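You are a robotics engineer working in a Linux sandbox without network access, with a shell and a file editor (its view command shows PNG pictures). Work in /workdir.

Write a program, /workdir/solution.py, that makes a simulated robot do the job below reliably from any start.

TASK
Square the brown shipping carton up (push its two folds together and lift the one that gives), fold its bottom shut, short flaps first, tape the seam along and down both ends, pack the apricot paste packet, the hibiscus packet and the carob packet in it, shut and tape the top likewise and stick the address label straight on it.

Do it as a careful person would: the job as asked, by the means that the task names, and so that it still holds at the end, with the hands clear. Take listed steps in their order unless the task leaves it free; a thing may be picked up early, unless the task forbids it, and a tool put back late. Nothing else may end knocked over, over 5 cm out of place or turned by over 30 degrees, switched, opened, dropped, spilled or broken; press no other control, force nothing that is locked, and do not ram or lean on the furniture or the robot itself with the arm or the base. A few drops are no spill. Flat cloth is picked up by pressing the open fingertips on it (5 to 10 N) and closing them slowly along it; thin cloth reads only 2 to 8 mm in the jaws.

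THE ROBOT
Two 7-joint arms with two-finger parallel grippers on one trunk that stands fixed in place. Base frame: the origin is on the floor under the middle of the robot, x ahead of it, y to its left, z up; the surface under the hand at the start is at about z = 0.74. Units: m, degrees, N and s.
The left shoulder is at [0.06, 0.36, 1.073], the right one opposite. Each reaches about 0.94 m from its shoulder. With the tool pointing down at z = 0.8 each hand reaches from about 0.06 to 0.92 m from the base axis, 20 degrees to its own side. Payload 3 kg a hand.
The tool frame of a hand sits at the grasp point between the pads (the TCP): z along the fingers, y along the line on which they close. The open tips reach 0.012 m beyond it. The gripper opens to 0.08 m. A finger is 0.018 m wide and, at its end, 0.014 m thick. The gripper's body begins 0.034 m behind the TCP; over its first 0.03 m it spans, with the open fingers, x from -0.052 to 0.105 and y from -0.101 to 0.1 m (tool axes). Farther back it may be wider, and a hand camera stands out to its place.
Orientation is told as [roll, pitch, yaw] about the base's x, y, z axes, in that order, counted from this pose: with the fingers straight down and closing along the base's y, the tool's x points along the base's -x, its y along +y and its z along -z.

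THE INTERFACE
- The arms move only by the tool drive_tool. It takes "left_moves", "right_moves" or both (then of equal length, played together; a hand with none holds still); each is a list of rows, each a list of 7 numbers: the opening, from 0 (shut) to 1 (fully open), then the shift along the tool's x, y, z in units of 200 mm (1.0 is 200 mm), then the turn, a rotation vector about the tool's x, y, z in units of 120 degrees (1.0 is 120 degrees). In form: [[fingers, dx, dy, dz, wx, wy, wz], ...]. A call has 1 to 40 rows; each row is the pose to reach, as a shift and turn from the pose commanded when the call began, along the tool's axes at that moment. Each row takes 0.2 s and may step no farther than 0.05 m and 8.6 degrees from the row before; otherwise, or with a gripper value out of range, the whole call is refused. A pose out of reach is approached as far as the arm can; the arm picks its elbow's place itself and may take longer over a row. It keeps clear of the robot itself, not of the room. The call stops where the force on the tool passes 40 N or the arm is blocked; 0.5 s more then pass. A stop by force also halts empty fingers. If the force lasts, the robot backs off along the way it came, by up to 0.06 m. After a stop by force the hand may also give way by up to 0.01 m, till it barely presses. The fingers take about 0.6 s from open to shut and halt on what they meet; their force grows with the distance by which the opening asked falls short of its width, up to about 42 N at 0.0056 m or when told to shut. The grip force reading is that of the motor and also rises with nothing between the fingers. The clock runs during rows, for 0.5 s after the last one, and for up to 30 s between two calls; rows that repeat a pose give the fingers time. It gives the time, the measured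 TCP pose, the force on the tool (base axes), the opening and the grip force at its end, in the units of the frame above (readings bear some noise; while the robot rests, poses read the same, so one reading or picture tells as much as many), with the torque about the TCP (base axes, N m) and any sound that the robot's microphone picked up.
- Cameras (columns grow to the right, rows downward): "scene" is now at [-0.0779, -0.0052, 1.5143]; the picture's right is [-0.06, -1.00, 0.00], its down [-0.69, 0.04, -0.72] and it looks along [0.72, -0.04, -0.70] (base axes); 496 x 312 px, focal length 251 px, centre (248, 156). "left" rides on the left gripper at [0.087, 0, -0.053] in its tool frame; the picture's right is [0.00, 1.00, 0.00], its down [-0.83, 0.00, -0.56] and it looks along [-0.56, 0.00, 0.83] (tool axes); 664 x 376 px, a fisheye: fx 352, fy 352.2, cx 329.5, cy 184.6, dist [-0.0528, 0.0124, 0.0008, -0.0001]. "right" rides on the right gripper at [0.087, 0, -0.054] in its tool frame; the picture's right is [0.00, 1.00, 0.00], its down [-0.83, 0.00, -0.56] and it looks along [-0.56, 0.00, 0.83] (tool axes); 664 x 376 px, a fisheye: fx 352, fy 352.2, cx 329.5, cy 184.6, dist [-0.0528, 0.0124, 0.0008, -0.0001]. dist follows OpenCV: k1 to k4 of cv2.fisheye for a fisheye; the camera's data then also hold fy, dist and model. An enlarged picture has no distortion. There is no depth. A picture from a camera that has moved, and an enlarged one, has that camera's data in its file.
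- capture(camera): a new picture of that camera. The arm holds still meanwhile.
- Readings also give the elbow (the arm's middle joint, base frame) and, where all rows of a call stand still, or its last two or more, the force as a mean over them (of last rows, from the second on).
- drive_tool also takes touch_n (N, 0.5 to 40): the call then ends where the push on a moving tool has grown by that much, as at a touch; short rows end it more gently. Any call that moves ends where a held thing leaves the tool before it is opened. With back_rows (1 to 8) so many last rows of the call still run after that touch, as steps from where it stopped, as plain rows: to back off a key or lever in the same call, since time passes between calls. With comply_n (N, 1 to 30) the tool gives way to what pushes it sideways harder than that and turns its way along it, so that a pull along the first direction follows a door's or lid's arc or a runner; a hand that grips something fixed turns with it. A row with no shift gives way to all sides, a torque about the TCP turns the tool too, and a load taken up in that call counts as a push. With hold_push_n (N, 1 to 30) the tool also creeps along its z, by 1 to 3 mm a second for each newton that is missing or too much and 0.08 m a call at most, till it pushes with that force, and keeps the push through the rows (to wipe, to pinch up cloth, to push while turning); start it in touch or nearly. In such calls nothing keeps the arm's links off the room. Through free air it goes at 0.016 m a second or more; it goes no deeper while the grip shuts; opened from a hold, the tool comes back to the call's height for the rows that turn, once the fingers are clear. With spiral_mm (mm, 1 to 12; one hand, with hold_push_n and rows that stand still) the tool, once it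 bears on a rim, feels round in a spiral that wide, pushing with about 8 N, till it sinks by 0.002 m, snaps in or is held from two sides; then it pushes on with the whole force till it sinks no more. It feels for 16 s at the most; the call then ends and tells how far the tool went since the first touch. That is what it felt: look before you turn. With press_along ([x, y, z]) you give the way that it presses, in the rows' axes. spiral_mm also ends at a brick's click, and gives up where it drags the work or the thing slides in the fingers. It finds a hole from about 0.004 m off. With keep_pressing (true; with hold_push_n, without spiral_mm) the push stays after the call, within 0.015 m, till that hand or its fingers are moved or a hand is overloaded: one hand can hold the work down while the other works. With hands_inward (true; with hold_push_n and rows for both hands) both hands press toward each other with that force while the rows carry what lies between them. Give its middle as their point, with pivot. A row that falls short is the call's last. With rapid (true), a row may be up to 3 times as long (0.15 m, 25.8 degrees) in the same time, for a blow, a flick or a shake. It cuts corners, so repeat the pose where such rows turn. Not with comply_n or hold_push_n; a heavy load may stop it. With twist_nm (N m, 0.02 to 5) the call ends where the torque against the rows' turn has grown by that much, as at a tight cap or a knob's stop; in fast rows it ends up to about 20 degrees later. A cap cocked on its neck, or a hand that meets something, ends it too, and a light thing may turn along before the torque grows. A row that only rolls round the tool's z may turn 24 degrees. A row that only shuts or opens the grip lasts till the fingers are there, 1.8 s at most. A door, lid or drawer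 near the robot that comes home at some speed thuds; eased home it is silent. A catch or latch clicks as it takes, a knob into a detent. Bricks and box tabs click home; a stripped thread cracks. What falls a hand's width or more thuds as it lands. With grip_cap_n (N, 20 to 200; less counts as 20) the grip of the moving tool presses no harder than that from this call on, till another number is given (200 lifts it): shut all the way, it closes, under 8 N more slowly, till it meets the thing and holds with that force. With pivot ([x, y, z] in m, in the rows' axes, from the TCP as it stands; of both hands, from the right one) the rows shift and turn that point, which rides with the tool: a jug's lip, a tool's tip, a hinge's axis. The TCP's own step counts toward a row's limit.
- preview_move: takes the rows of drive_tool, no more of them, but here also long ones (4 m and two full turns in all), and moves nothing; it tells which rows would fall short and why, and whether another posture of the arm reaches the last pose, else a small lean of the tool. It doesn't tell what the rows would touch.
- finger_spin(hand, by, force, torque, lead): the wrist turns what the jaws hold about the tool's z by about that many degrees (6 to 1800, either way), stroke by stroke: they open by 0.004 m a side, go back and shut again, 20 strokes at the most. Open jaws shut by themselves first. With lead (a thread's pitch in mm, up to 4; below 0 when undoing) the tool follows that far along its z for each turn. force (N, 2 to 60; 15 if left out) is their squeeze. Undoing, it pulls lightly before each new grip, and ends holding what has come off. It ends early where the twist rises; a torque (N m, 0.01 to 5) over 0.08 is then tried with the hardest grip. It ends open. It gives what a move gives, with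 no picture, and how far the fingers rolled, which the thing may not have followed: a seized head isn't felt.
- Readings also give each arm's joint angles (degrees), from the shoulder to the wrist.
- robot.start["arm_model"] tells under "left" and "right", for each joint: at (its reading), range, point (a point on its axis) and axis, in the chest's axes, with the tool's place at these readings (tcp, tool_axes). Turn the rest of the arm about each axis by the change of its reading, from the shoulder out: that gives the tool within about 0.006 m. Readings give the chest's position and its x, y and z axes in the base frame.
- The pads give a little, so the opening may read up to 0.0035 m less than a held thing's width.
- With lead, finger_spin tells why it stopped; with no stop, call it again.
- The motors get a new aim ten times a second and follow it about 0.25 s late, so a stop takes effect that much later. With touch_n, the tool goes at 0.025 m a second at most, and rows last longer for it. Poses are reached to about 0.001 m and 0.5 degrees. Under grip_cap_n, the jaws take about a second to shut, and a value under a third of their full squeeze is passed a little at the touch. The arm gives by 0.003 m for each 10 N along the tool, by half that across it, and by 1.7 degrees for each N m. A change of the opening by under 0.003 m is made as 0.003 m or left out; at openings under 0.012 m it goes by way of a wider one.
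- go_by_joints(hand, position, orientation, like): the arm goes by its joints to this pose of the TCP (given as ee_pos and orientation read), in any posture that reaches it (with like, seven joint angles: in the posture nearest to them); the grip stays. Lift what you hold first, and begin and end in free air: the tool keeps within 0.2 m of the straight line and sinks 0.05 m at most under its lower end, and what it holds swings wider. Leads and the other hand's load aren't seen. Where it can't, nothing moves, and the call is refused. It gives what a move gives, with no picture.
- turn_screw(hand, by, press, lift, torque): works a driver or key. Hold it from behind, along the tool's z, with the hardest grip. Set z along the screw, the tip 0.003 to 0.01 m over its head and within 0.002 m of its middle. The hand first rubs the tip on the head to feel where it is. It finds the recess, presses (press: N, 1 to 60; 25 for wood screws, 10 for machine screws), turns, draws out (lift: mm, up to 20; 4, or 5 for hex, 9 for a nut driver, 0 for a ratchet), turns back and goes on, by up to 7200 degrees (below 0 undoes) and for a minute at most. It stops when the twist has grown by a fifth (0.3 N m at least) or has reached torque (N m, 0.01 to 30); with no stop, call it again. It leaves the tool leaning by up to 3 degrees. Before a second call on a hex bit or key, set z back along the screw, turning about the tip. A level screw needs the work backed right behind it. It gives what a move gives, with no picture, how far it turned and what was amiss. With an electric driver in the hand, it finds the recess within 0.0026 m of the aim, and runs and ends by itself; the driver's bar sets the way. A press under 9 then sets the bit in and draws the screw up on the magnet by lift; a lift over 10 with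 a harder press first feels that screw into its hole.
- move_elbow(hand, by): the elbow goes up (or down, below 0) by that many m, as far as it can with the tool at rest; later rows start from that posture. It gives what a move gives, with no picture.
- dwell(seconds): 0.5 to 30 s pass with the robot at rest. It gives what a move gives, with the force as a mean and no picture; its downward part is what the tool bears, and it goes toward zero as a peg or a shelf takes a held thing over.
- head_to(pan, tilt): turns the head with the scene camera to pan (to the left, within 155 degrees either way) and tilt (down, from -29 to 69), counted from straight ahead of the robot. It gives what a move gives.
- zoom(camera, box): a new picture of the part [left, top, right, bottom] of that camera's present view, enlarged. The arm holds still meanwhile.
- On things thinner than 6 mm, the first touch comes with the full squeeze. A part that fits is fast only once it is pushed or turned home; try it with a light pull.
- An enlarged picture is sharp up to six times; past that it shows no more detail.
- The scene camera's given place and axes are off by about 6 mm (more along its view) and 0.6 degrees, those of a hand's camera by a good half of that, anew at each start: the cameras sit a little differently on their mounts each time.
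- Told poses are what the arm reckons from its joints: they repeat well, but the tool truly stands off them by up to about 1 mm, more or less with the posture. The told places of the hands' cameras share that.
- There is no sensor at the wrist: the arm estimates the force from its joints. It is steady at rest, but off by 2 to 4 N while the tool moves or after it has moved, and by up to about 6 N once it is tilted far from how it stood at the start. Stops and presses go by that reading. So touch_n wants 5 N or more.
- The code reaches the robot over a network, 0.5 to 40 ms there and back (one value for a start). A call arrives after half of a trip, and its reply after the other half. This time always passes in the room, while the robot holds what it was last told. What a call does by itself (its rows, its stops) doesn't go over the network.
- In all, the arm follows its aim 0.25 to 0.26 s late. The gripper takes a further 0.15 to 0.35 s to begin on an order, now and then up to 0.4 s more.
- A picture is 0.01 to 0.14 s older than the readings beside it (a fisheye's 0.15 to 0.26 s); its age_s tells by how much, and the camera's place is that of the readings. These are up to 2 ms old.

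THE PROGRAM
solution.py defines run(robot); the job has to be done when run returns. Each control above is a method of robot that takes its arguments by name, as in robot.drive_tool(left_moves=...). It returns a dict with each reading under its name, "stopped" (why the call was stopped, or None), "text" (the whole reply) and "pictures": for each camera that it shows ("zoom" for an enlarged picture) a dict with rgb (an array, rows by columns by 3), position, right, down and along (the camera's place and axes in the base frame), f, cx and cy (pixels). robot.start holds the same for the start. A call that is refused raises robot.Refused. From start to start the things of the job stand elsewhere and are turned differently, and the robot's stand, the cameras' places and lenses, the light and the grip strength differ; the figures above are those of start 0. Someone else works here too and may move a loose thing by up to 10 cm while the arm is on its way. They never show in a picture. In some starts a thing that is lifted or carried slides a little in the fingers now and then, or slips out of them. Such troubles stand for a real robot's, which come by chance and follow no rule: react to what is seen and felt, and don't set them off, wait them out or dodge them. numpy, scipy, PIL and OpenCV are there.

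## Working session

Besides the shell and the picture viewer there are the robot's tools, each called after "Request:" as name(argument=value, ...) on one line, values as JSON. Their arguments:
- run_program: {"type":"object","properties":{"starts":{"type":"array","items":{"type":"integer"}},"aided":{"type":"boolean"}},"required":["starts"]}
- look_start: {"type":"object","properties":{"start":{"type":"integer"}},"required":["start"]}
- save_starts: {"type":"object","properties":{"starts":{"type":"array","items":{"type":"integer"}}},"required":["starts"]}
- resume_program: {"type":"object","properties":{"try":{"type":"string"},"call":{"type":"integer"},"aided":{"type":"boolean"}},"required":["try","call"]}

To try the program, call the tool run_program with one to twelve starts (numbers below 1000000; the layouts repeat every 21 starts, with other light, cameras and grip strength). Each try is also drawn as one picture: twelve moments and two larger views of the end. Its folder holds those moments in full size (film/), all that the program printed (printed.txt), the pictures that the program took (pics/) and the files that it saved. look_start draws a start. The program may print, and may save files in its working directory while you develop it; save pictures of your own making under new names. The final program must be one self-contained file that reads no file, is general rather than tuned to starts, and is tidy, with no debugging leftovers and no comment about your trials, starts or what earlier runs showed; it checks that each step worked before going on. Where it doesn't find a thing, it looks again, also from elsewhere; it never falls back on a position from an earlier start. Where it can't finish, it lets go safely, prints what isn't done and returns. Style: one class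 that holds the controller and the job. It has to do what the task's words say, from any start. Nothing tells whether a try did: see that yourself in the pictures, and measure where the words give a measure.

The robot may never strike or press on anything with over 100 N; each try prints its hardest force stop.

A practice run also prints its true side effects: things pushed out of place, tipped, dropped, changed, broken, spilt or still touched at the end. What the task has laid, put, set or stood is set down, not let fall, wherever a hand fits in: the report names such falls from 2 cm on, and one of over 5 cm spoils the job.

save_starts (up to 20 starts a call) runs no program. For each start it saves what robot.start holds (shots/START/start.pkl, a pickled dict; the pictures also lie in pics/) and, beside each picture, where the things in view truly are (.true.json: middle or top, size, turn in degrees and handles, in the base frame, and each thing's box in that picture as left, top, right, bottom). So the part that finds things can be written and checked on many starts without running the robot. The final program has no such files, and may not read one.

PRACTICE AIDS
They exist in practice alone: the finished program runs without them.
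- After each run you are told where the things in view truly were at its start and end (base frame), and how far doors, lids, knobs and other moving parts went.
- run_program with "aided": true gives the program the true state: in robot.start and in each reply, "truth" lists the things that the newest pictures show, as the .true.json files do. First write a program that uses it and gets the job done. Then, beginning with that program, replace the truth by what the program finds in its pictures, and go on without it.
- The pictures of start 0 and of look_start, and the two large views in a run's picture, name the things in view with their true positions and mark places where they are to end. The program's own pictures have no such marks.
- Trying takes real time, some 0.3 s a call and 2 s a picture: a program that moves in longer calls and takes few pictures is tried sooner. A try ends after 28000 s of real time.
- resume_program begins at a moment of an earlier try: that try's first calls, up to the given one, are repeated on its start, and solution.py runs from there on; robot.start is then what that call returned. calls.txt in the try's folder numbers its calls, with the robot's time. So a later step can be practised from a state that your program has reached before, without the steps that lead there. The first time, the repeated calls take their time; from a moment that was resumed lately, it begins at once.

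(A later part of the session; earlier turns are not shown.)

```bash
cd /workdir; cat src/b_poses.py
```

```text
# Goals of the hands: dicts from a hand to (position, axes, opening).

LOW_RIM, HIGH_RIM = TABLE + WALL + BOARD, TABLE + WALL + FLAP
TIP, HEEL, TOE = vec(0, 0, 0.012), vec(-0.009, 0, 0.012), vec(0.009, 0, 0.012)

# The gun's frame: from the roll's middle along the handle to the head, to the left of that and up, as it lies.
ROLLER, GRIP, GUN_TILT = vec(0.104, -0.056, 0), vec(-0.095, -0.022, 0.007), 10
GUN = np.vstack([beads((-0.177, -0.022, 0), (-0.067, -0.022, 0), 4, 0.017), beads(ROLLER - 0.015 * Z, ROLLER + 0.015 * Z, 2, 0.015),
                 [(0.028 * cos(a), 0.028 * sin(a), 0, 0.033) for a in range(0, 360, 60)], (0.063, -0.041, 0, 0.028)])
GUN_AXES = axes(-Z * cos(GUN_TILT) - X * sin(GUN_TILT), -X)
GUN_IN_HAND = carried(GUN, -GRIP @ GUN_AXES, GUN_AXES.T)


def frame(x, y, yaw):
    return vec(x, y, 0), heading(yaw)


def pressing(hand, place, spin, lean):
    """Fingertips on the middle of the flat carton."""
    centre, u = frame(*place)
    return {hand: (*placing(centre + (TABLE + 0.004) * Z, leaning(turn(Z, spin) @ u, lean, -1), TOE if lean else TIP), 1.0)}


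def folding(place, camera, angle, push, press=0.0):
    """The left hand behind the fold that stays down and the right hand on the other, the short walls raised by angle."""
    middle, u = frame(*place)
    foot = middle + u * (run_in(angle) - HALF_FLAT) + TABLE * Z
    lean = np.interp(angle, (40, 68), (0, 23))
    p, R = placing(foot + push * u + (0.001 + 0.018 * sin(lean)) * Z, leaning(u, lean, -1), HEEL)
    body = p + R @ vec(-0.052, 0, -0.04) - foot
    p -= u * max(0, body @ u - body[2] * cos(angle) / max(sin(angle), 0.01) + BOARD - push)
    fold = foot + 2 * HALF_LONG * u + 2 * HALF_WIDE * (cos(angle) * u + sin(angle) * Z)
    fold += (0.0015 + 0.004 * max(0, cos(angle)) - press) * Z + (np.interp(angle, (60, 88), (0.018, -0.003)) - push) * u
    slanted = leaning(-u, np.interp(angle, (60, 90, 135), (8, 20, 35)), camera)
    return {"left": (p, R, 0.25), "right": (*placing(fold, slanted, HEEL if camera > 0 else TOE), 0.7)}


def between(start, end, f):
    return start + f * vec(*(end - start)[:2], wrap(end[2] - start[2]))


def tumbling(start, end, shape, tilt, f, gap, lift=0.0):
    """Both hands on the carton's sides, the part f through a quarter turn that brings its near side up.

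    The yaws of start and end point to the left hand. The shape gives half the width between the hands, how far the
    carton reaches behind and below the fingertips, how far above its middle these are and the hands' lean.
    The hands point ahead by tilt at first."""
    half, back, below, above, lean = shape
    centre, k = frame(*between(start, end, f))
    centre -= left_of(k) * above * f
    d = -Z * cos(tilt - 90 * f) - left_of(k) * sin(tilt - 90 * f)
    centre[2] = TABLE + back * sin(90 * f) + below * cos(90 * f) + lift
    return {hand: (*placing(centre - n * (half + gap), axes(n * sin(lean) + d * cos(lean), d * sin(lean) - n * cos(lean)), HEEL), 0.6)
            for hand, n in (("left", -k), ("right", k))}


TUBE_UP = (HALF_LONG + BOARD, HALF_TUBE, 0.09, 0.0165, 50)
BOX_OVER = (HALF_WIDE + BOARD, HALF_LONG + BOARD, 0.1, 0, 55)
BOX_UP = (HALF_WIDE + BOARD, 0.075, HALF_LONG + BOARD, 0, 50)


def tucking(place, rim, along, up, jaws=1.0):
    """The inner finger of each hand at a short flap, so far inside and above its hinge."""
    centre, k = frame(*place)
    goals = {}
    for hand, n in (("left", -k), ("right", k)):
        R = axes(n * sin(20) - Z * cos(20), left_of(k))
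        finger = TIP + Y * (0.007 + 0.04 * jaws) * np.sign(R[:, 1] @ n)
        goals[hand] = (*placing(centre + n * (along - HALF_LONG) + Z * (rim - BOARD + up), R, finger), jaws)
    return goals


def closing(place, rim, bend, radius=0.048):
    """The hands on the outsides of the long flaps, which are bent inwards by bend."""
    centre, t = frame(*place)
    return {hand: (*placing(centre + n * (radius * sin(bend) - BOARD * cos(bend) - HALF_WIDE)
                            + Z * (rim + radius * cos(bend) + BOARD * sin(bend)), leaning(n, 38, -1), TOE if bend > 52 else HEEL), 0.7)
            for hand, n in (("left", -left_of(t)), ("right", left_of(t)))}


def spreading(place, half, bend):
    """The hands on the insides of the flaps that stand half from the centre, which are bent outwards by bend."""
    centre, k = frame(*place)
    hinge = LOW_RIM - BOARD * (half > HALF_WIDE)
    return {hand: (*placing(centre + n * (half + 0.052 * sin(bend)) + Z * (hinge + 0.052 * cos(bend)), leaning(-n, 22, -1), TOE), 0.6)
            for hand, n in (("left", k), ("right", -k))}


def pinching(hand, place, rim, side, bend, camera):
    """The jaws round the flap on the side so many degrees from the seam's direction."""
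    centre, out = frame(*place[:2], place[2] + side)
    half, hinge = (HALF_WIDE, rim) if side % 180 else (HALF_LONG, rim - BOARD)
    up = Z * cos(bend) - out * sin(bend)
    return {hand: (centre + out * (half + BOARD / 2) + Z * hinge + up * (FLAP - 0.014), axes(-up, camera * left_of(out)), 0.0)}


def gun_grasp(place):
    centre, a = frame(*place)
    R = turn(Z, place[2])
    return {"left": (centre + (TABLE + 0.029) * Z + R @ GRIP, turn(a, 10) @ R @ GUN_AXES, 0.0)}


def taping(place, top, s, h, lean):
    """The gun with its roller s along the seam and h above the top, its handle leaning forwards."""
    centre, t = frame(*place)
    a, b = -Z * cos(lean) - t * sin(lean), -t * cos(lean) + Z * sin(lean)
    R = np.column_stack([a, b, np.cross(a, b)])
    return {"left": (centre + s * t + (top + h) * Z + R @ (GRIP - ROLLER), R @ GUN_AXES, 0.0)}


def steadying(place, top, s, spin, lean, camera, jaws=1.0):
    """The right hand's fingertips on the top, on both sides of the seam."""
    centre, t = frame(*place)
    R = leaning(turn(Z, spin) @ t, lean, camera)
    return {"right": (*placing(centre + s * t + top * Z, R, TIP - camera * 0.009 * sin(min(90, 4 * lean)) * X), jaws)}


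GUN_STARTS, GUN_ENDS = [(-0.145, -0.01, -25), (-0.075, 0.0125, -25)], [(0.1, 0.0125, 50), (0.15, -0.044, 45)]
AHEAD_OF_GUN = [(0.052, spin, lean, 1) for spin in (55, 35, 70) for lean in (45, 55)]
BEHIND_GUN = [(-0.055, spin, lean, -1) for spin in (0, 30) for lean in (0, 20, 40)]


def packet_grasp(place, height):
    centre, along = frame(*place)
    along *= math.copysign(1, along @ (centre - SHOULDER["left"]))
    return {"left": (centre + (TABLE + TRAY + height - 0.006) * Z, leaning(along, 20), 0.0)}


def packing(place, along, roll, height):
    centre, k = frame(*place)
    across = -left_of(k)
    return {"left": (centre + along * k + 0.008 * across + (TABLE + height) * Z, turn(across, roll) @ leaning(across, 20), 0.0)}


SLOTS = {"apricot paste packet": (-0.056, -25, 0.06), "hibiscus packet": (-0.006, 0, 0.074), "carob packet": (0.058, 25, 0.068)}


def label_grasp(bend, d, lean):
    """The jaws round the label's free third, which begins at bend."""
    return {"right": (*placing(bend, axes(d * sin(lean) - Z * cos(lean), left_of(d)), (0, 0, 0.033)), 0.0)}


def labelling(place, slope):
    """The label with its far edge on the top and the rest sloping up to the jaws."""
    centre, t = frame(*place)
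    edge = centre + t * LABEL_LONG / 2 + (LOW_RIM + 0.0005) * Z
    return label_grasp(edge + (LABEL_LONG * 2 / 3 + 0.001 * (1 - slope / 45)) * (Z * sin(slope) - t * cos(slope)), t, 45 + slope / 3)


def moved(goals, by=0.0, back=0.0, jaws=None):
    """The same goals shifted, drawn back along the fingers or with another opening."""
    return {hand: (p + by - back * R[:, 2], R, opening if jaws is None else jaws) for hand, (p, R, opening) in goals.items()}
```

```bash
cd /workdir; cat src/c_arms.py
```

```text
class Job:
    """Makes up, packs, tapes and labels the carton. A step that did not work raises RuntimeError."""

    def __init__(self, robot):
        self.robot = robot
        self.state = robot.start
        self.aim = {hand: (*self.pose(hand), min(1.0, self.state[hand + "_opening"] / 0.08)) for hand in HANDS}
        self.tint = {camera: table_tint(picture) for camera, picture in robot.start.get("pictures", {}).items()}
        self.sounds, self.places, self.parks, self.homes, self.loads = "", {}, {}, {}, {}
        self.table = self.head = self.bench = self.dock = self.box = self.bends = None
        self.skew, self.rim = (np.eye(3), np.zeros(3)), HIGH_RIM

    # ---------------------------------------------------------------- moving the arms

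    def pose(self, hand):
        R = Rotation.from_euler("xyz", self.state[hand + "_orientation"], degrees=True).as_matrix()
        return vec(*self.state[hand + "_ee_pos"]), R @ TOOL_DOWN

    def reading(self, hand, name):
        return np.array(self.state[f"{hand}_{name}"])

    def wait(self, seconds):
        self.state = self.robot.dwell(seconds=seconds)

    def rows(self, hand, path):
        p0, R0, _ = self.aim[hand]
        return [[float(jaws), *(R0.T @ (p - p0) / 0.2).tolist(),
                 *(Rotation.from_matrix(R0.T @ R).as_rotvec() / math.radians(120)).tolist()] for p, R, jaws in path]

    def move(self, *goals, step=0.04, swing=7.5, rest=0, exact=True, **options):
        """Drives the hands through the goals in straight lines, by so many m and degrees a row.

        Unless the move is exact, a goal out of reach is approached as far as the arm can."""
        path = [{hand: self.aim[hand] for hand in goals[0]}]
        for goal in goals:
            legs = {hand: (p, R, goal[hand][0] - p, Rotation.from_matrix(R.T @ goal[hand][1]).as_rotvec())
                    for hand, (p, R, _) in path[-1].items()}
            count = max(math.ceil(max(1, np.linalg.norm(shift) / step, math.degrees(np.linalg.norm(w)) / swing))
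                        for _, _, shift, w in legs.values())
            path += [{hand: (p + shift * f, R @ Rotation.from_rotvec(w * f).as_matrix(), goal[hand][2])
                      for hand, (p, R, shift, w) in legs.items()} for f in np.arange(1, count + 1) / count]
        path += path[-1:] * rest
        for first in range(1, len(path), 40):
            part, failed = path[first:first + 40], None
            self.state = self.robot.drive_tool(
                **{hand + "_moves": self.rows(hand, [row[hand] for row in part]) for hand in part[0]}, **options)
            self.sounds += " ".join(line for line in self.state["text"].splitlines() if "heard" in line)
            self.aim.update(part[-1])
            for hand, (p, _, jaws) in part[-1].items():
                short = math.dist(self.pose(hand)[0], p) > 0.012 + 0.0008 * math.hypot(*self.reading(hand, "wrist_force"))
                if short or self.state["stopped"] or f"{hand} hand out of reach" in self.state["text"]:
                    self.aim[hand] = (*self.pose(hand), jaws)
                failed = failed or self.state["stopped"] or (short and exact and f"the {hand} hand fell short of its goal")
            if failed:
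                raise RuntimeError(failed)

    def lower(self, goal):
        """Goes the last bit to a goal slowly, and back if a hand comes down on something."""
        before, free = self.here(*goal), {hand: self.reading(hand, "wrist_force") for hand in goal}
        self.move(goal, step=0.008)
        if max((self.reading(hand, "wrist_force") - free[hand])[2] for hand in goal) > 10:
            self.move(before, step=0.01)
            raise RuntimeError("a hand came down on something")

    def here(self, *hands, **change):
        return moved({hand: self.aim[hand] for hand in hands}, **change)

    def withdraw(self, hand, *shifts, step=0.04):
        self.move(*(self.here(hand, by=shift) for shift in shifts), step=step, exact=False)

    def posture(self, hand, p, R, near=None):
        """The easiest posture for a pose, clear of the walls and close to the given one, if any: strain and angles."""
        q, tilt, elbow, wrist = postures(hand, p, R)
        if not len(q):
            return 30 + 100 * abs(np.linalg.norm(p - 0.207 * R[:, 2] - SHOULDER[hand]) - 0.5), None
        middle, ahead = frame(*self.table)
        cost = strains(q, tilt)
        for joint, room in ((elbow, 0.15), (wrist, 0.09)):
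            cost += (np.clip(abs((joint - middle) @ left_of(ahead)) + room - TABLE_WIDTH / 2, 0, None) / 0.015) ** 2
        if near is not None:
            cost += (np.clip(abs(q - near)[:, 4:].max(1) - 40, 0, None) / 20) ** 2
        return min(cost.min(), 30), q[cost.argmin()]

    def hover(self, hand, p, R, height):
        """The place at travelling height over p, drawn in towards the shoulder as far as the reach demands."""
        inward = unit(flat(SHOULDER[hand] - p))
        places = [flat(p) + Z * max(height, p[2]) + inward * back for back in np.arange(0, 0.3, 0.02)]
        return places[np.argmin([self.posture(hand, place, R)[0] + 0.25 * k for k, place in enumerate(places)])]

    def rise(self, *hands, height=1.07):
        if min(self.aim[hand][0][2] for hand in hands) < height - 0.01:
            self.move({hand: (self.hover(hand, p, R, height), R, jaws) for hand, (p, R, jaws) in self.here(*hands).items()})

    def swing_to(self, hand, p, R, near=None):
        """Takes a hand through free air to a pose, in the easiest posture for it."""
        def via(f):
            place, turned = forward(hand, start + (goal - start) * f) if f < 1 else (p, R)
            return vec(*place[:2], max(place[2], low)), turned, jaws

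        start, goal = self.reading(hand, "joint angles"), self.posture(hand, p, R, near)[1]
        if goal is None:
            raise RuntimeError(f"the {hand} hand cannot reach {np.round(p, 2)}")
        parts, low, jaws = 1 + int(abs(goal - start)[:6].max() / 50), min(p[2], self.aim[hand][0][2]), self.aim[hand][2]
        for k in range(1, parts + 1):
            place, turned, _ = via(k / parts)
            angles = Rotation.from_matrix(turned @ TOOL_DOWN).as_euler("xyz", degrees=True)
            try:
                self.state = self.robot.go_by_joints(hand=hand, position=place.tolist(), orientation=angles.tolist(),
                                                     like=(start + (goal - start) * k / parts).tolist())
                self.aim[hand] = (*self.pose(hand), jaws)
            except self.robot.Refused:
                self.move(*({hand: via((k - rest) / parts)} for rest in (0.8, 0.6, 0.4, 0.2, 0)), exact=False)
            if self.state["stopped"]:
                raise RuntimeError(self.state["stopped"])

    def course(self, hand, way):
        """Strains and postures in which a hand goes through the goals of a way without a jump."""
        course = [(0, None)]
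        for goal in way[::-1]:
            course.insert(0, self.posture(hand, *goal[hand][:2], course[0][1]))
        return course[:-1]

    def approach(self, *way, height=1.07):
        """Brings the hands over the first goal of a way, in postures that suit all of it, and down to that goal."""
        self.rise(*way[0], height=height)
        for hand, (p, R, _) in way[0].items():
            self.swing_to(hand, self.hover(hand, p, R, height), R, self.course(hand, way)[0][1])
        self.move(way[0])

    def park(self, *hands):
        """Lifts the hands and takes them out of the head camera's view of the carton."""
        hands = [hand for hand in hands or HANDS if np.linalg.norm(self.aim[hand][0] - self.parks[hand][0]) > 0.01]
        if hands:
            self.rise(*hands)
        for hand in hands:
            self.swing_to(hand, *self.parks[hand][:2])

    # ---------------------------------------------------------------- planning

    def crowding(self, balls, margin, without=""):
        """How far spheres come inside a margin round the walls, the table, its back part and the things on it."""
        blocks = [(*self.table, 0, side * (TABLE_WIDTH / 2 + 0.5), 0, 2, 0.5, 2) for side in (-1, 1)]
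        blocks += [(*self.table, WORK_DEPTH + 0.3 + back, 0, 0, 0.3, 1, height) for back, height in ((0, 0.1), (0.05, 0.3))]
        blocks += [(*self.table, 0.5, 0, -0.1 - margin, 0.5, 1, 0.1)]
        blocks += [(*place, *part) for name, place in self.places.items() if name != without for part in BULK.get(name, ())]
        blocks = np.array(blocks)
        room = clearances(balls, blocks)
        return ((np.maximum(0, margin - room) / 0.01) ** 2 + np.maximum(0, 0.005 - room) / 0.001 * (blocks[:, 5] == 0)).sum()

    def sweep(self, hand, way, without="", gun=False):
        """How awkward and how tight a way is for an arm, and the spheres that the arm takes up on it."""
        course = self.course(hand, way)
        balls = [carried(PALM, *goal[hand][:2]) if q is None else spheres(hand, q, goal[hand][2]) for goal, (_, q) in zip(way, course)]
        balls = np.vstack(balls + [carried(GUN_IN_HAND, *goal[hand][:2]) for goal in way if gun])
        return max(strain for strain, _ in course) + self.crowding(balls, 0.015, without), balls

    def trouble(self, *way, without=""):
        return sum(self.sweep(hand, [goal for goal in way if hand in goal], without)[0] for hand in way[0])

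    def folder(self, place):
        """The better side for the right hand's camera in squaring: the cost and the side."""
        return min((self.trouble(folding(place, camera, 0, -0.01), folding(place, camera, 60, 0),
                                 {"right": folding(place, camera, 135, 0)["right"]}), camera) for camera in (1, -1))

    def tumbler(self, start, end, shape, tilts=(35, 50)):
        """The best tilt of the hands for a quarter turn: the cost and the tilt."""
        return min((self.trouble(*(tumbling(start, end, shape, tilt, f, 0.015) for f in (0, 0.25, 0.5, 0.75, 1))), tilt) for tilt in tilts)

    def steadier(self, place, top, options, guns):
        """The easiest way of holding the carton down that leaves room for the gun: the cost for both arms and the way."""
        cost, left = self.sweep("left", [taping(place, top, *gun) for gun in guns], gun=True)
        arms = [self.sweep("right", [steadying(place, top, *option)]) for option in options]
        return min((cost + strain + (max(0, 0.005 - gap(left, right)) / 0.01) ** 2, option) for (strain, right), option in zip(arms, options))

    def footing(self, place, half, margin=0.02):
        """How badly a carton of these half sizes fits on the table at a place; a corner may stand out a little."""
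        edge, (front, ahead) = outline(place, half), frame(*self.table)
        return self.crowding(edge, margin) + (max(0, 0.02 - ((edge[:, :3] - front) @ ahead).min()) / 0.035) ** 4

    def squaring_cost(self, place):
        middle, u = frame(*place)
        way = place - self.places["carton"]
        yield math.hypot(*way[:2]) / 0.1 + abs(wrap(way[2])) / 90
        yield self.footing(place, (HALF_FLAT, HALF_TUBE - 0.03), 0.012) + self.footing(place, (HALF_FLAT - 0.06, HALF_TUBE), 0.012)
        yield self.folder(place)[0]
        yield self.tumbler(vec(*(middle + 0.01 * u)[:2], place[2] + 180), self.bench, TUBE_UP)[0] / 2

    def bench_cost(self, place):
        """The carton's place for the work in which the hands face each other; its yaw points to the left hand."""
        yield max(self.footing(place + side * Z, (HALF_LONG + BOARD, HALF_WIDE + BOARD)) for side in (0, 90))
        yield self.trouble(tucking(place, LOW_RIM, -0.075, 0.022, 0.2), tucking(place, HIGH_RIM, 0.038, 0.02)) / 2
        yield self.trouble(spreading(place, HALF_LONG, 90), spreading(place, HALF_WIDE, -16)) / 2
        yield self.tumbler(place, place, BOX_UP)[0] / 2
        yield self.tumbler(place, place, TUBE_UP)[0] / 2

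    def dock_cost(self, place):
        """The carton's place for taping and labelling; its yaw is the way of the gun."""
        yield self.footing(place, (HALF_LONG + BOARD, HALF_WIDE + BOARD))
        yield self.steadier(place, LOW_RIM, BEHIND_GUN[:3], GUN_ENDS)[0]
        yield self.steadier(place, HIGH_RIM, AHEAD_OF_GUN[:4], GUN_STARTS)[0]
        yield self.steadier(place, LOW_RIM, AHEAD_OF_GUN[:4], GUN_STARTS)[0]
        yield self.trouble(closing(place, LOW_RIM, -70, 0.08), closing(place, HIGH_RIM, 90)) / 2 + self.trouble(labelling(place, 0)) / 2
        yield self.tumbler(place + 90 * Z, self.bench, BOX_OVER)[0] / 2

    def best_place(self, costs, yaws):
        """The place round the carton with the least sum of costs; hopeless ones are dropped early."""
        def total(*place):
            for cost in itertools.accumulate(costs(vec(*place))):
                if cost > 2 * min(tried.values(), default=math.inf) + 5:
                    return cost + 10
            tried[place] = cost
            return cost

        front, ahead = frame(*self.table)
        middle = front + left_of(ahead) * ((frame(*self.places["carton"])[0] - front) @ left_of(ahead))
        tried = {}
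        for depth, side, yaw in itertools.product((0.15, 0.12, 0.19, 0.22, 0.25), (0, 0.03, -0.03, 0.07, -0.07, 0.11), yaws):
            total(*(middle + depth * ahead + side * left_of(ahead))[:2], yaw)
        for seed in sorted(tried, key=tried.get)[:1 if min(tried.values()) < 4 else 4]:
            descend(total, vec(*seed), (0.02, 0.02, 7), 40)
        return vec(*min(tried, key=tried.get))
```

```bash
cd /workdir; cat src/e_steps.py
```

```text
    # ---------------------------------------------------------------- the carton

    def squeeze(self, k):
        """How hard the hands press towards each other; k points to the left one."""
        return (self.reading("left", "wrist_force") - self.reading("right", "wrist_force")) @ k / 2

    def drag(self, start, end):
        """Presses on the flat carton and draws it along the table, turning it where there is room for that."""
        def route(via):
            stops = [start, vec(*via, start[2]), vec(*via, end[2]), end]
            return [start] + [between(a, b, f) for a, b in zip(stops, stops[1:]) for f in (0.2, 0.4, 0.6, 0.8, 1)]

        def cost(*via):
            return (sum(self.crowding(outline(place, (HALF_FLAT, HALF_TUBE)), 0.015) for place in route(via))
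                    + (math.dist(start[:2], via) ** 2 + math.dist(via, end[:2]) ** 2) / 0.05 ** 2)

        places = route(descend(cost, (start + end)[:2] / 2, (0.03, 0.03), 40))
        ways = [[pressing(hand, place, spin, lean) for place in places] for hand in HANDS for spin in (0, 90, 180, 270) for lean in (0, 25)]
        way = min(ways, key=lambda way: self.trouble(*way))
        self.approach(moved(way[0], 0.025 * Z), *way)
        self.move(way[0], step=0.003)
        self.move(*way, step=0.006, swing=3)
        self.move(moved(way[-1], 0.04 * Z), step=0.01)

    def lay_out(self):
        """Moves the flat carton to where both hands have room at its folds."""
        place = self.see_flat(self.places["carton"])
        goal = self.best_place(self.squaring_cost, range(-120, -44, 15))
        for _ in range(4):
            if sum(self.squaring_cost(place)) < sum(self.squaring_cost(goal)) + 1.5 or (math.dist(place[:2], goal[:2]) < 0.006 and abs(wrap(place - goal)[2]) < 3):
                return
            self.drag(place, goal)
            place = self.see_flat(goal, between(place, goal, 0.5), place)
        raise RuntimeError("the flat carton did not come along")

    def see_tube(self):
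        """Measures the carton at any stage of being squared up and gives the angle of its short walls."""
        self.park()
        *place, angle = self.see_carton(tube_model, *((*self.places["carton"], angle) for angle in (85, 45, 5)))
        self.places["carton"] = vec(*place)
        return angle

    def squeeze_folds(self, fold, u):
        """Pushes the folds together until the one that gives can be lifted, and tells how far that took."""
        free, push = self.squeeze(-u), 0.008
        for _ in range(6):
            self.move(fold(0, push), step=0.004)
            missing = 30 - self.squeeze(-u) + free
            if missing < 2:
                return push
            push += min(0.006, 0.00045 * missing)
        raise RuntimeError("the hands did not meet the carton's folds")

    def square_up(self):
        """Raises the short walls and bends them well past upright, as they spring back."""
        start = self.see_tube()
        if start < 12:
            start = 0
            self.lay_out()
        place = self.places["carton"]
        fold, u = functools.partial(folding, place, self.folder(place)[1]), heading(place[2])
        self.approach(moved(fold(start, -0.014), 0.04 * Z), fold(60, 0))
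        self.lower(fold(start, -0.012))
        push = 0 if start else self.squeeze_folds(fold, u)
        arc = ((4, 1), (7, 0.94), (11, 0.7), (15, 0.47), (20, 0.3), (30, 0.18), *((angle, 0) for angle in (40, 50, 60, 68, 75, 80, 85, 90)))
        self.move(*(fold(angle, max(0.002, share * push), np.interp(angle, (50, 60, 75, 85), (0, 0.002, 0.002, 0.008)))
                    for angle, share in arc if angle > min(start, 84)), step=0.006)
        self.withdraw("left", 0.05 * Z - 0.03 * u, 0.2 * Z - 0.05 * u)
        self.park("left")
        self.move(*({"right": fold(angle, 0.002, 0.008 - (angle - 90) / 9000)["right"]} for angle in range(95, 141, 5)), step=0.008, exact=False)
        self.wait(6)
        self.move(*({"right": fold(angle, 0, -0.001)["right"]} for angle in range(130, 79, -10)), step=0.012)
        self.withdraw("right", 0.03 * Z + 0.02 * u)
        angle = self.see_tube()
        if abs(angle - 90) > 14:
            raise RuntimeError("the carton did not stay square")
        middle, u = frame(*self.places["carton"])
        self.box = vec(*(middle + u * (run_in(angle) - HALF_WIDE * (1 - cos(angle))))[:2], yaw_of(-u))

    def tumble(self, start, shape):
        """Takes the carton between the hands, turns its near side up and sets it down on the bench."""
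        clamp = functools.partial(tumbling, start, self.bench, shape, self.tumbler(start, self.bench, shape, (35, 42, 50))[1])
        self.approach(*(clamp(f, 0.015) for f in np.linspace(0, 1, 5)))
        free = self.squeeze(heading(start[2]))
        self.move(clamp(0, -0.005), step=0.004)
        if self.squeeze(heading(start[2])) - free < 4:
            raise RuntimeError("the hands did not meet the carton's sides")
        self.move(*(clamp(f, -0.005, 0.015) for f in np.linspace(0, 1, 16)), step=0.02)
        self.move(clamp(1, -0.005, 0.0005), step=0.004)
        self.move(clamp(1, 0.02), step=0.005)

    def stand_up(self):
        self.tumble(self.box, TUBE_UP)
        self.see_box(self.bench, 0, 0)

    def turn_over(self):
        self.tumble(self.box + 90 * Z, BOX_OVER)
        self.tumble(self.bench, BOX_UP)
        self.rim = LOW_RIM
        self.see_box(self.bench + 90 * Z, 0, 0)

    def bring(self, goal, sides):
        """Slides the standing carton to a place by one of the flaps on the given sides, unless it is there."""
        for attempt in range(3):
            start, (short, long) = self.box, self.bends
            if math.dist(start[:2], goal[:2]) < 0.015 and abs(wrap(goal[2] - start[2], 180)) < 5:
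                self.box = vec(*start[:2], goal[2] + wrap(start[2] - goal[2], 180))
                return
            ways = [[pinching(hand, between(start, end, f), self.rim, side, long if side % 180 else short, camera) for f in np.linspace(0, 1, 9)]
                    for end in (goal, goal + 180 * Z) if abs(wrap(end[2] - start[2])) < 120
                    for hand in HANDS for side in sides for camera in (1, -1)]
            way = min(ways, key=lambda way: self.trouble(*way[::2]))
            self.approach(moved(way[0], back=0.045, jaws=0.6), *way[::2])
            self.move(moved(way[0], jaws=0.6), step=0.015)
            self.move(way[0], rest=5, grip_cap_n=200)
            self.move(*way, step=0.015, swing=5)
            self.move(moved(way[-1], jaws=0.5), rest=3)
            self.move(moved(way[-1], back=0.06, jaws=0.5))
            self.see_box(goal, short, long)
        raise RuntimeError("the carton did not come along")

    def spread_flaps(self, place, half):
        push = functools.partial(spreading, place, half)
        self.approach(moved(push(-16), 0.05 * Z), push(90))
        self.move(*(push(bend) for bend in (-16, *range(0, 91, 15))), step=0.008)
        self.wait(4)
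        self.move(*(push(bend) for bend in (75, 60, 45, 30, 15)), step=0.015)
        self.move(moved(push(15), 0.08 * Z))

    def open_long_flaps(self):
        self.bring(self.bench + 90 * Z, (0, 180))
        self.spread_flaps(self.box - 90 * Z, HALF_WIDE)
        self.see_box(self.box, self.bends[0], -45)
        if self.bends[1] > -25:
            raise RuntimeError("the long flaps did not stay open")

    def open_short_flaps(self):
        self.bring(self.bench, (0, 180))
        self.spread_flaps(self.box, HALF_LONG)
        self.see_box(self.box, -45, self.bends[1])
        if self.bends[0] > -25:
            raise RuntimeError("the short flaps did not stay open")

    def fold_short_flaps(self):
        self.bring(self.bench, (90, 270))
        push = functools.partial(tucking, self.box, self.rim)
        self.approach(push(-0.075, 0.022, 0.2), push(0.038, 0))
        self.move(push(-0.05, 0.024, 0.2), push(-0.03, 0.038, 0.6), push(-0.008, 0.045), push(0.02, 0.04), push(0.033, 0.025),
                  push(0.038, 0.005), push(0.038, -0.01), push(0.034, -0.022), push(0.026, -0.027), step=0.006)
        self.wait(10)
        self.move(push(0.035, 0.04), step=0.012)
        self.move(push(-0.02, 0.1))
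        self.see_box(self.box, 80, self.bends[1])
        if self.bends[0] < 45:
            raise RuntimeError("the short flaps did not stay down")

    def fold_long_flaps(self):
        self.bring(self.dock, (90, 270))
        push = functools.partial(closing, self.box, self.rim)
        self.approach(push(-70, 0.08), push(90))
        self.move(*(push(bend) for bend in range(-45, 91, 15)), step=0.007)
        self.wait(10)
        self.move(*(push(bend) for bend in (75, 60, 45, 30)), step=0.012)
        self.see_box(self.box, 90, 50)
        if self.bends[1] < 35:
            raise RuntimeError("the long flaps did not stay down")

    # ---------------------------------------------------------------- things in the hand

    def take(self, name, grasp, jaws, widths, force):
        """Closes a hand on a thing and lifts it a little."""
        goal = self.reach_for(name, grasp, jaws)
        (hand,) = goal
        self.move(moved(goal, back=0.035, jaws=jaws), step=0.02)
        self.move(moved(goal, jaws=jaws), step=0.01)
        self.move(goal, rest=5, grip_cap_n=force)
        if not widths[0] < self.reading(hand, "opening") < widths[1]:
            raise RuntimeError(f"the jaws missed the {name}")
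        self.loads[hand] = self.homes.setdefault(name, goal)
        self.move(moved(goal, 0.045 * Z), step=0.008)

    def put_back(self, hand, height):
        """Sets what a hand holds down where it was taken from."""
        goal = self.loads[hand]
        self.approach(moved(goal, 0.05 * Z), goal, height=height)
        self.move(moved(goal, 0.003 * Z), step=0.005)
        del self.loads[hand]
        self.move(moved(goal, 0.003 * Z, jaws=0.8), rest=3)
        self.move(moved(goal, 0.003 * Z, 0.08, 0.8))

    def pack(self, name):
        goal = packing(self.box, *SLOTS[name])
        self.take(name, lambda place: packet_grasp(place, PACKETS[name][3]), 0.85, (0.024, 0.058), 20)
        p, R, _ = self.aim["left"]
        self.move({"left": (flat(p) + 0.97 * Z, R, 0.0)}, moved(goal, Z * (0.97 - goal["left"][0][2])), moved(goal, 0.08 * Z))
        self.move(goal, step=0.008)
        if self.reading("left", "opening") < 0.02:
            raise RuntimeError(f"the {name} has slipped out")
        del self.loads["left"]
        self.move(moved(goal, jaws=0.76), rest=4)
        self.move(moved(goal, 0.05 * Z, jaws=0.76), step=0.015)
        self.move(moved(goal, 0.2 * Z, jaws=0.76))

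    # ---------------------------------------------------------------- the tape

    def steady(self, top, options, guns, spring=0):
        """Holds the carton down with the right hand. On flaps that stand up the hand twists by spring as they go down,
        so that the fingertips ride on them without turning the carton."""
        s, spin, lean, camera = self.steadier(self.box, top, options, guns)[1]
        way = [moved(steadying(self.box, top, s, spin - spring * min(1, h / 0.03) ** 2, lean, camera, 1 - spring / 60 * max(0, 1 - (h / 0.03) ** 2)), h * Z)
               for h in (0.06, 0.03, 0.024, 0.016, 0.008, 0)]
        self.approach(moved(way[0], 0.02 * Z - 0.1 * heading(self.box[2] + 90)), way[-1], height=top + 0.14)
        self.move(way[0])
        free = self.reading("right", "wrist_force")[2]
        self.move(*way, step=0.005, swing=2)
        for depth in (0.005, 0.008, 0.011, 0.014, 0.017, 0.02):
            self.move(moved(way[-1], -depth * Z), step=0.006)
            if self.reading("right", "wrist_force")[2] - free > 14:
                return
        raise RuntimeError("the right hand did not meet the carton's top")

    def let_go(self):
        self.withdraw("right", 0.03 * Z, step=0.01)
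        self.withdraw("right", 0.05 * Z - 0.16 * heading(self.box[2] + 90))

    def tape(self):
        top = self.rim + (BOARD if self.rim == HIGH_RIM else 0.0005)
        self.take("tape gun", gun_grasp, 0.7, (0.015, 0.028), 200)
        self.rise("left", height=1.2)
        ready = moved(taping(self.box, top, -0.16, 0.08, -10), 0.18 * heading(self.box[2] + 90))
        self.swing_to("left", *ready["left"][:2], self.course("left", [ready] + [taping(self.box, top, *point) for point in GUN_STARTS + GUN_ENDS])[0][1])
        self.steady(top, AHEAD_OF_GUN, GUN_STARTS, 11)
        self.box = self.see_carton(lambda *place: box_model(self.rim)(*place, 90, 90), self.box)
        self.run_tape(self.box, top)
        self.park("right")
        self.put_back("left", 1.2)
        self.see_box(self.box, 90, 90)
        if self.bends[1] < 75:
            raise RuntimeError("the tape does not hold the flaps down")

    def run_tape(self, place, top):
        """Rolls the gun up the near end, along the seam and down the far end, and tips it there to cut the tape."""
        radius, leg, t = 0.0125, 0.038, heading(place[2])
        n, end, off = left_of(t), HALF_LONG + BOARD + radius, np.zeros(3)

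        def gun(*point):
            return moved(taping(place, top, *point), off)

        def roll(*points):
            self.move(*(gun(*point) for point in points), step=0.003)

        def astray(*point):
            """How far the roller really stands from a point."""
            (p, R), (p0, R0, _) = self.pose("left"), taping(place, top, *point)["left"]
            return p - p0 + (R - R0) @ GUN_AXES.T @ (ROLLER - GRIP)

        def press_wall(point, way):
            roll(point)
            free = self.reading("left", "torque") @ n
            for _ in range(12):
                missing = 5.5 - (self.reading("left", "torque") @ n - free) * (way @ t) / 0.16
                if missing < 0.4:
                    return
                off[:] += way * min(0.003, 0.001 * missing)
                roll(point)
            raise RuntimeError("the roller did not find the carton's end")

        def press_top(point, free):
            for _ in range(8):
                roll(point)
                missing = 7.5 - (self.reading("left", "wrist_force")[2] - free)
                off[2] -= 0.0004 * missing * (abs(missing) > 2)
                if missing < 2:
                    return
            raise RuntimeError("the roller did not find the carton's top")

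        self.move(gun(-0.16, 0.08, -10), gun(-0.15, 0, -25), gun(-0.14, -leg, -25), step=0.02)
        self.sounds = ""
        off[:] = -0.005 * t
        press_wall((-end, -leg, -25), t)
        roll((-end, -0.004, -25))
        off[:] = t * (astray(-end, 0, -25) @ t)
        roll((-end - 0.001, 0.004, -25), (-end + 0.005, radius + 0.003, -25), (-0.1, radius + 0.004, -25))
        free = self.reading("left", "wrist_force")[2]
        press_top((-0.1, radius, -25), free)
        roll((-0.075, radius, -25))
        if "rip" not in self.sounds:
            raise RuntimeError("the tape did not catch")
        self.let_go()
        for s, lean in ((-0.045, -10), (-0.015, 5), (0.015, 20), (0.045, 35), (0.075, 50), (0.098, 50)):
            press_top((s, radius, lean), free)
        self.steady(top, BEHIND_GUN, GUN_ENDS)
        off[2] = astray(0, radius, 50)[2]
        roll((0.104, radius, 50), (end - 0.005, radius + 0.002, 50), (end + 0.006, 0.004, 50), (end + 0.006, -0.012, 50))
        off[:] += 0.006 * t
        press_wall((end, -0.012, 50), -t)
        roll((end, -leg - 0.006, 50))
        off[:] += 0.004 * t
        roll((end, -leg - 0.006, 50))
        self.move(gun(end, -leg - 0.006, 36), swing=2)
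        self.move(gun(end + 0.035, -leg, 36), step=0.004)
        self.move(gun(end + 0.035, 0.05, 36), step=0.01)
        self.let_go()
        self.move(gun(end, 0.13, 20))
        if "snap" not in self.sounds:
            raise RuntimeError("the tape was not cut")

    # ---------------------------------------------------------------- the label

    def stick_label(self):
        centre, t = frame(*self.box)
        place = vec(*(centre - 0.004 * t - 0.028 * left_of(t))[:2], self.box[2])

        def grasp(found):
            middle, d = frame(*found)
            return label_grasp(middle - d * LABEL_LONG / 6 + (TABLE + FEEDER) * Z, d, 55)

        goal = self.reach_for("label", grasp, 0.8)
        d = heading(self.places["label"][2])
        self.move(moved(goal, -0.04 * d, jaws=0.8), step=0.02)
        self.move(moved(goal, jaws=0.8), step=0.008)
        self.move(goal, rest=5, grip_cap_n=200)
        self.move(*(moved(goal, f * d + h * Z) for f, h in ((0.002, 0.015), (0.012, 0.04), (0.03, 0.075), (0.02, 0.13))), step=0.005)
        self.move(moved(labelling(place, 45), 0.05 * Z), moved(labelling(place, 45), 0.008 * Z), step=0.015)
        self.move(*(labelling(place, slope) for slope in range(45, -1, -9)), moved(labelling(place, 0), -0.002 * Z), step=0.003)
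        self.move(moved(labelling(place, 0), 0.001 * Z, jaws=0.16), rest=3)
        self.move(self.here("right", back=0.025), step=0.003)
        self.move(self.here("right", by=0.06 * Z), step=0.01)
        ways = [[steadying(place, LOW_RIM + 0.0005, s, 0, lean, -1, 0.45) for s in (0.045, 0.02, 0, -0.025, -0.047)] for lean in (0, 20, 40)]
        way = min(ways, key=lambda way: self.trouble(*way))
        self.approach(moved(way[0], 0.05 * Z), *way, height=0.95)
        for k, dab in enumerate(way):
            self.move(moved(dab, (0.04 if k > 2 else 0.012) * Z), step=0.015)
            self.move(moved(dab, -0.003 * Z), moved(dab, 0.012 * Z), step=0.006)
        self.park()

    # ---------------------------------------------------------------- the job

    def find_carton(self):
        self.find_table([(picture, self.tint[camera], self.blind(camera), None) for camera, picture in self.robot.start["pictures"].items()])
        self.choose_parks()
        self.survey("carton")

    def find_things(self):
        """Finds the rest, the tray being under the packets, and chooses the places for the work."""
        self.survey("label", "tape gun", *PACKETS)
        a, b = max(itertools.combinations([self.places[name] for name in PACKETS], 2), key=lambda ends: math.dist(ends[0][:2], ends[1][:2]))
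        self.places["tray"] = vec(*(a + b)[:2] / 2, yaw_of(b - a))
        self.bench = self.best_place(self.bench_cost, (90, 105, 75, 120))
        self.dock = self.best_place(self.dock_cost, (25, 10, 40))

    def back_off(self):
        """Puts down what is held, opens the hands and takes them out of the way."""
        for hand in HANDS:
            if hand in self.loads and self.reading(hand, "opening") > 0.012:
                self.put_back(hand, 1.2)
            self.loads.pop(hand, None)
            self.move(self.here(hand, jaws=max(0.6, self.aim[hand][2])), rest=3)
            self.move(self.here(hand, back=0.03), step=0.01)
        self.park()

    def steps(self):
        return [("find the carton", self.find_carton), ("measure the carton", self.measure_flat),
                ("find the other things", self.find_things), ("square the carton up", self.square_up),
                ("stand it on its top", self.stand_up), ("fold the bottom's short flaps", self.fold_short_flaps),
                ("fold the bottom's long flaps", self.fold_long_flaps), ("tape the bottom", self.tape), ("turn the carton over", self.turn_over),
                ("open the long flaps", self.open_long_flaps), ("open the short flaps", self.open_short_flaps),
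                *((f"pack the {name}", functools.partial(self.pack, name)) for name in PACKETS),
                ("fold the top's short flaps", self.fold_short_flaps), ("fold the top's long flaps", self.fold_long_flaps),
                ("tape the top", self.tape), ("stick the label on", self.stick_label)]
```

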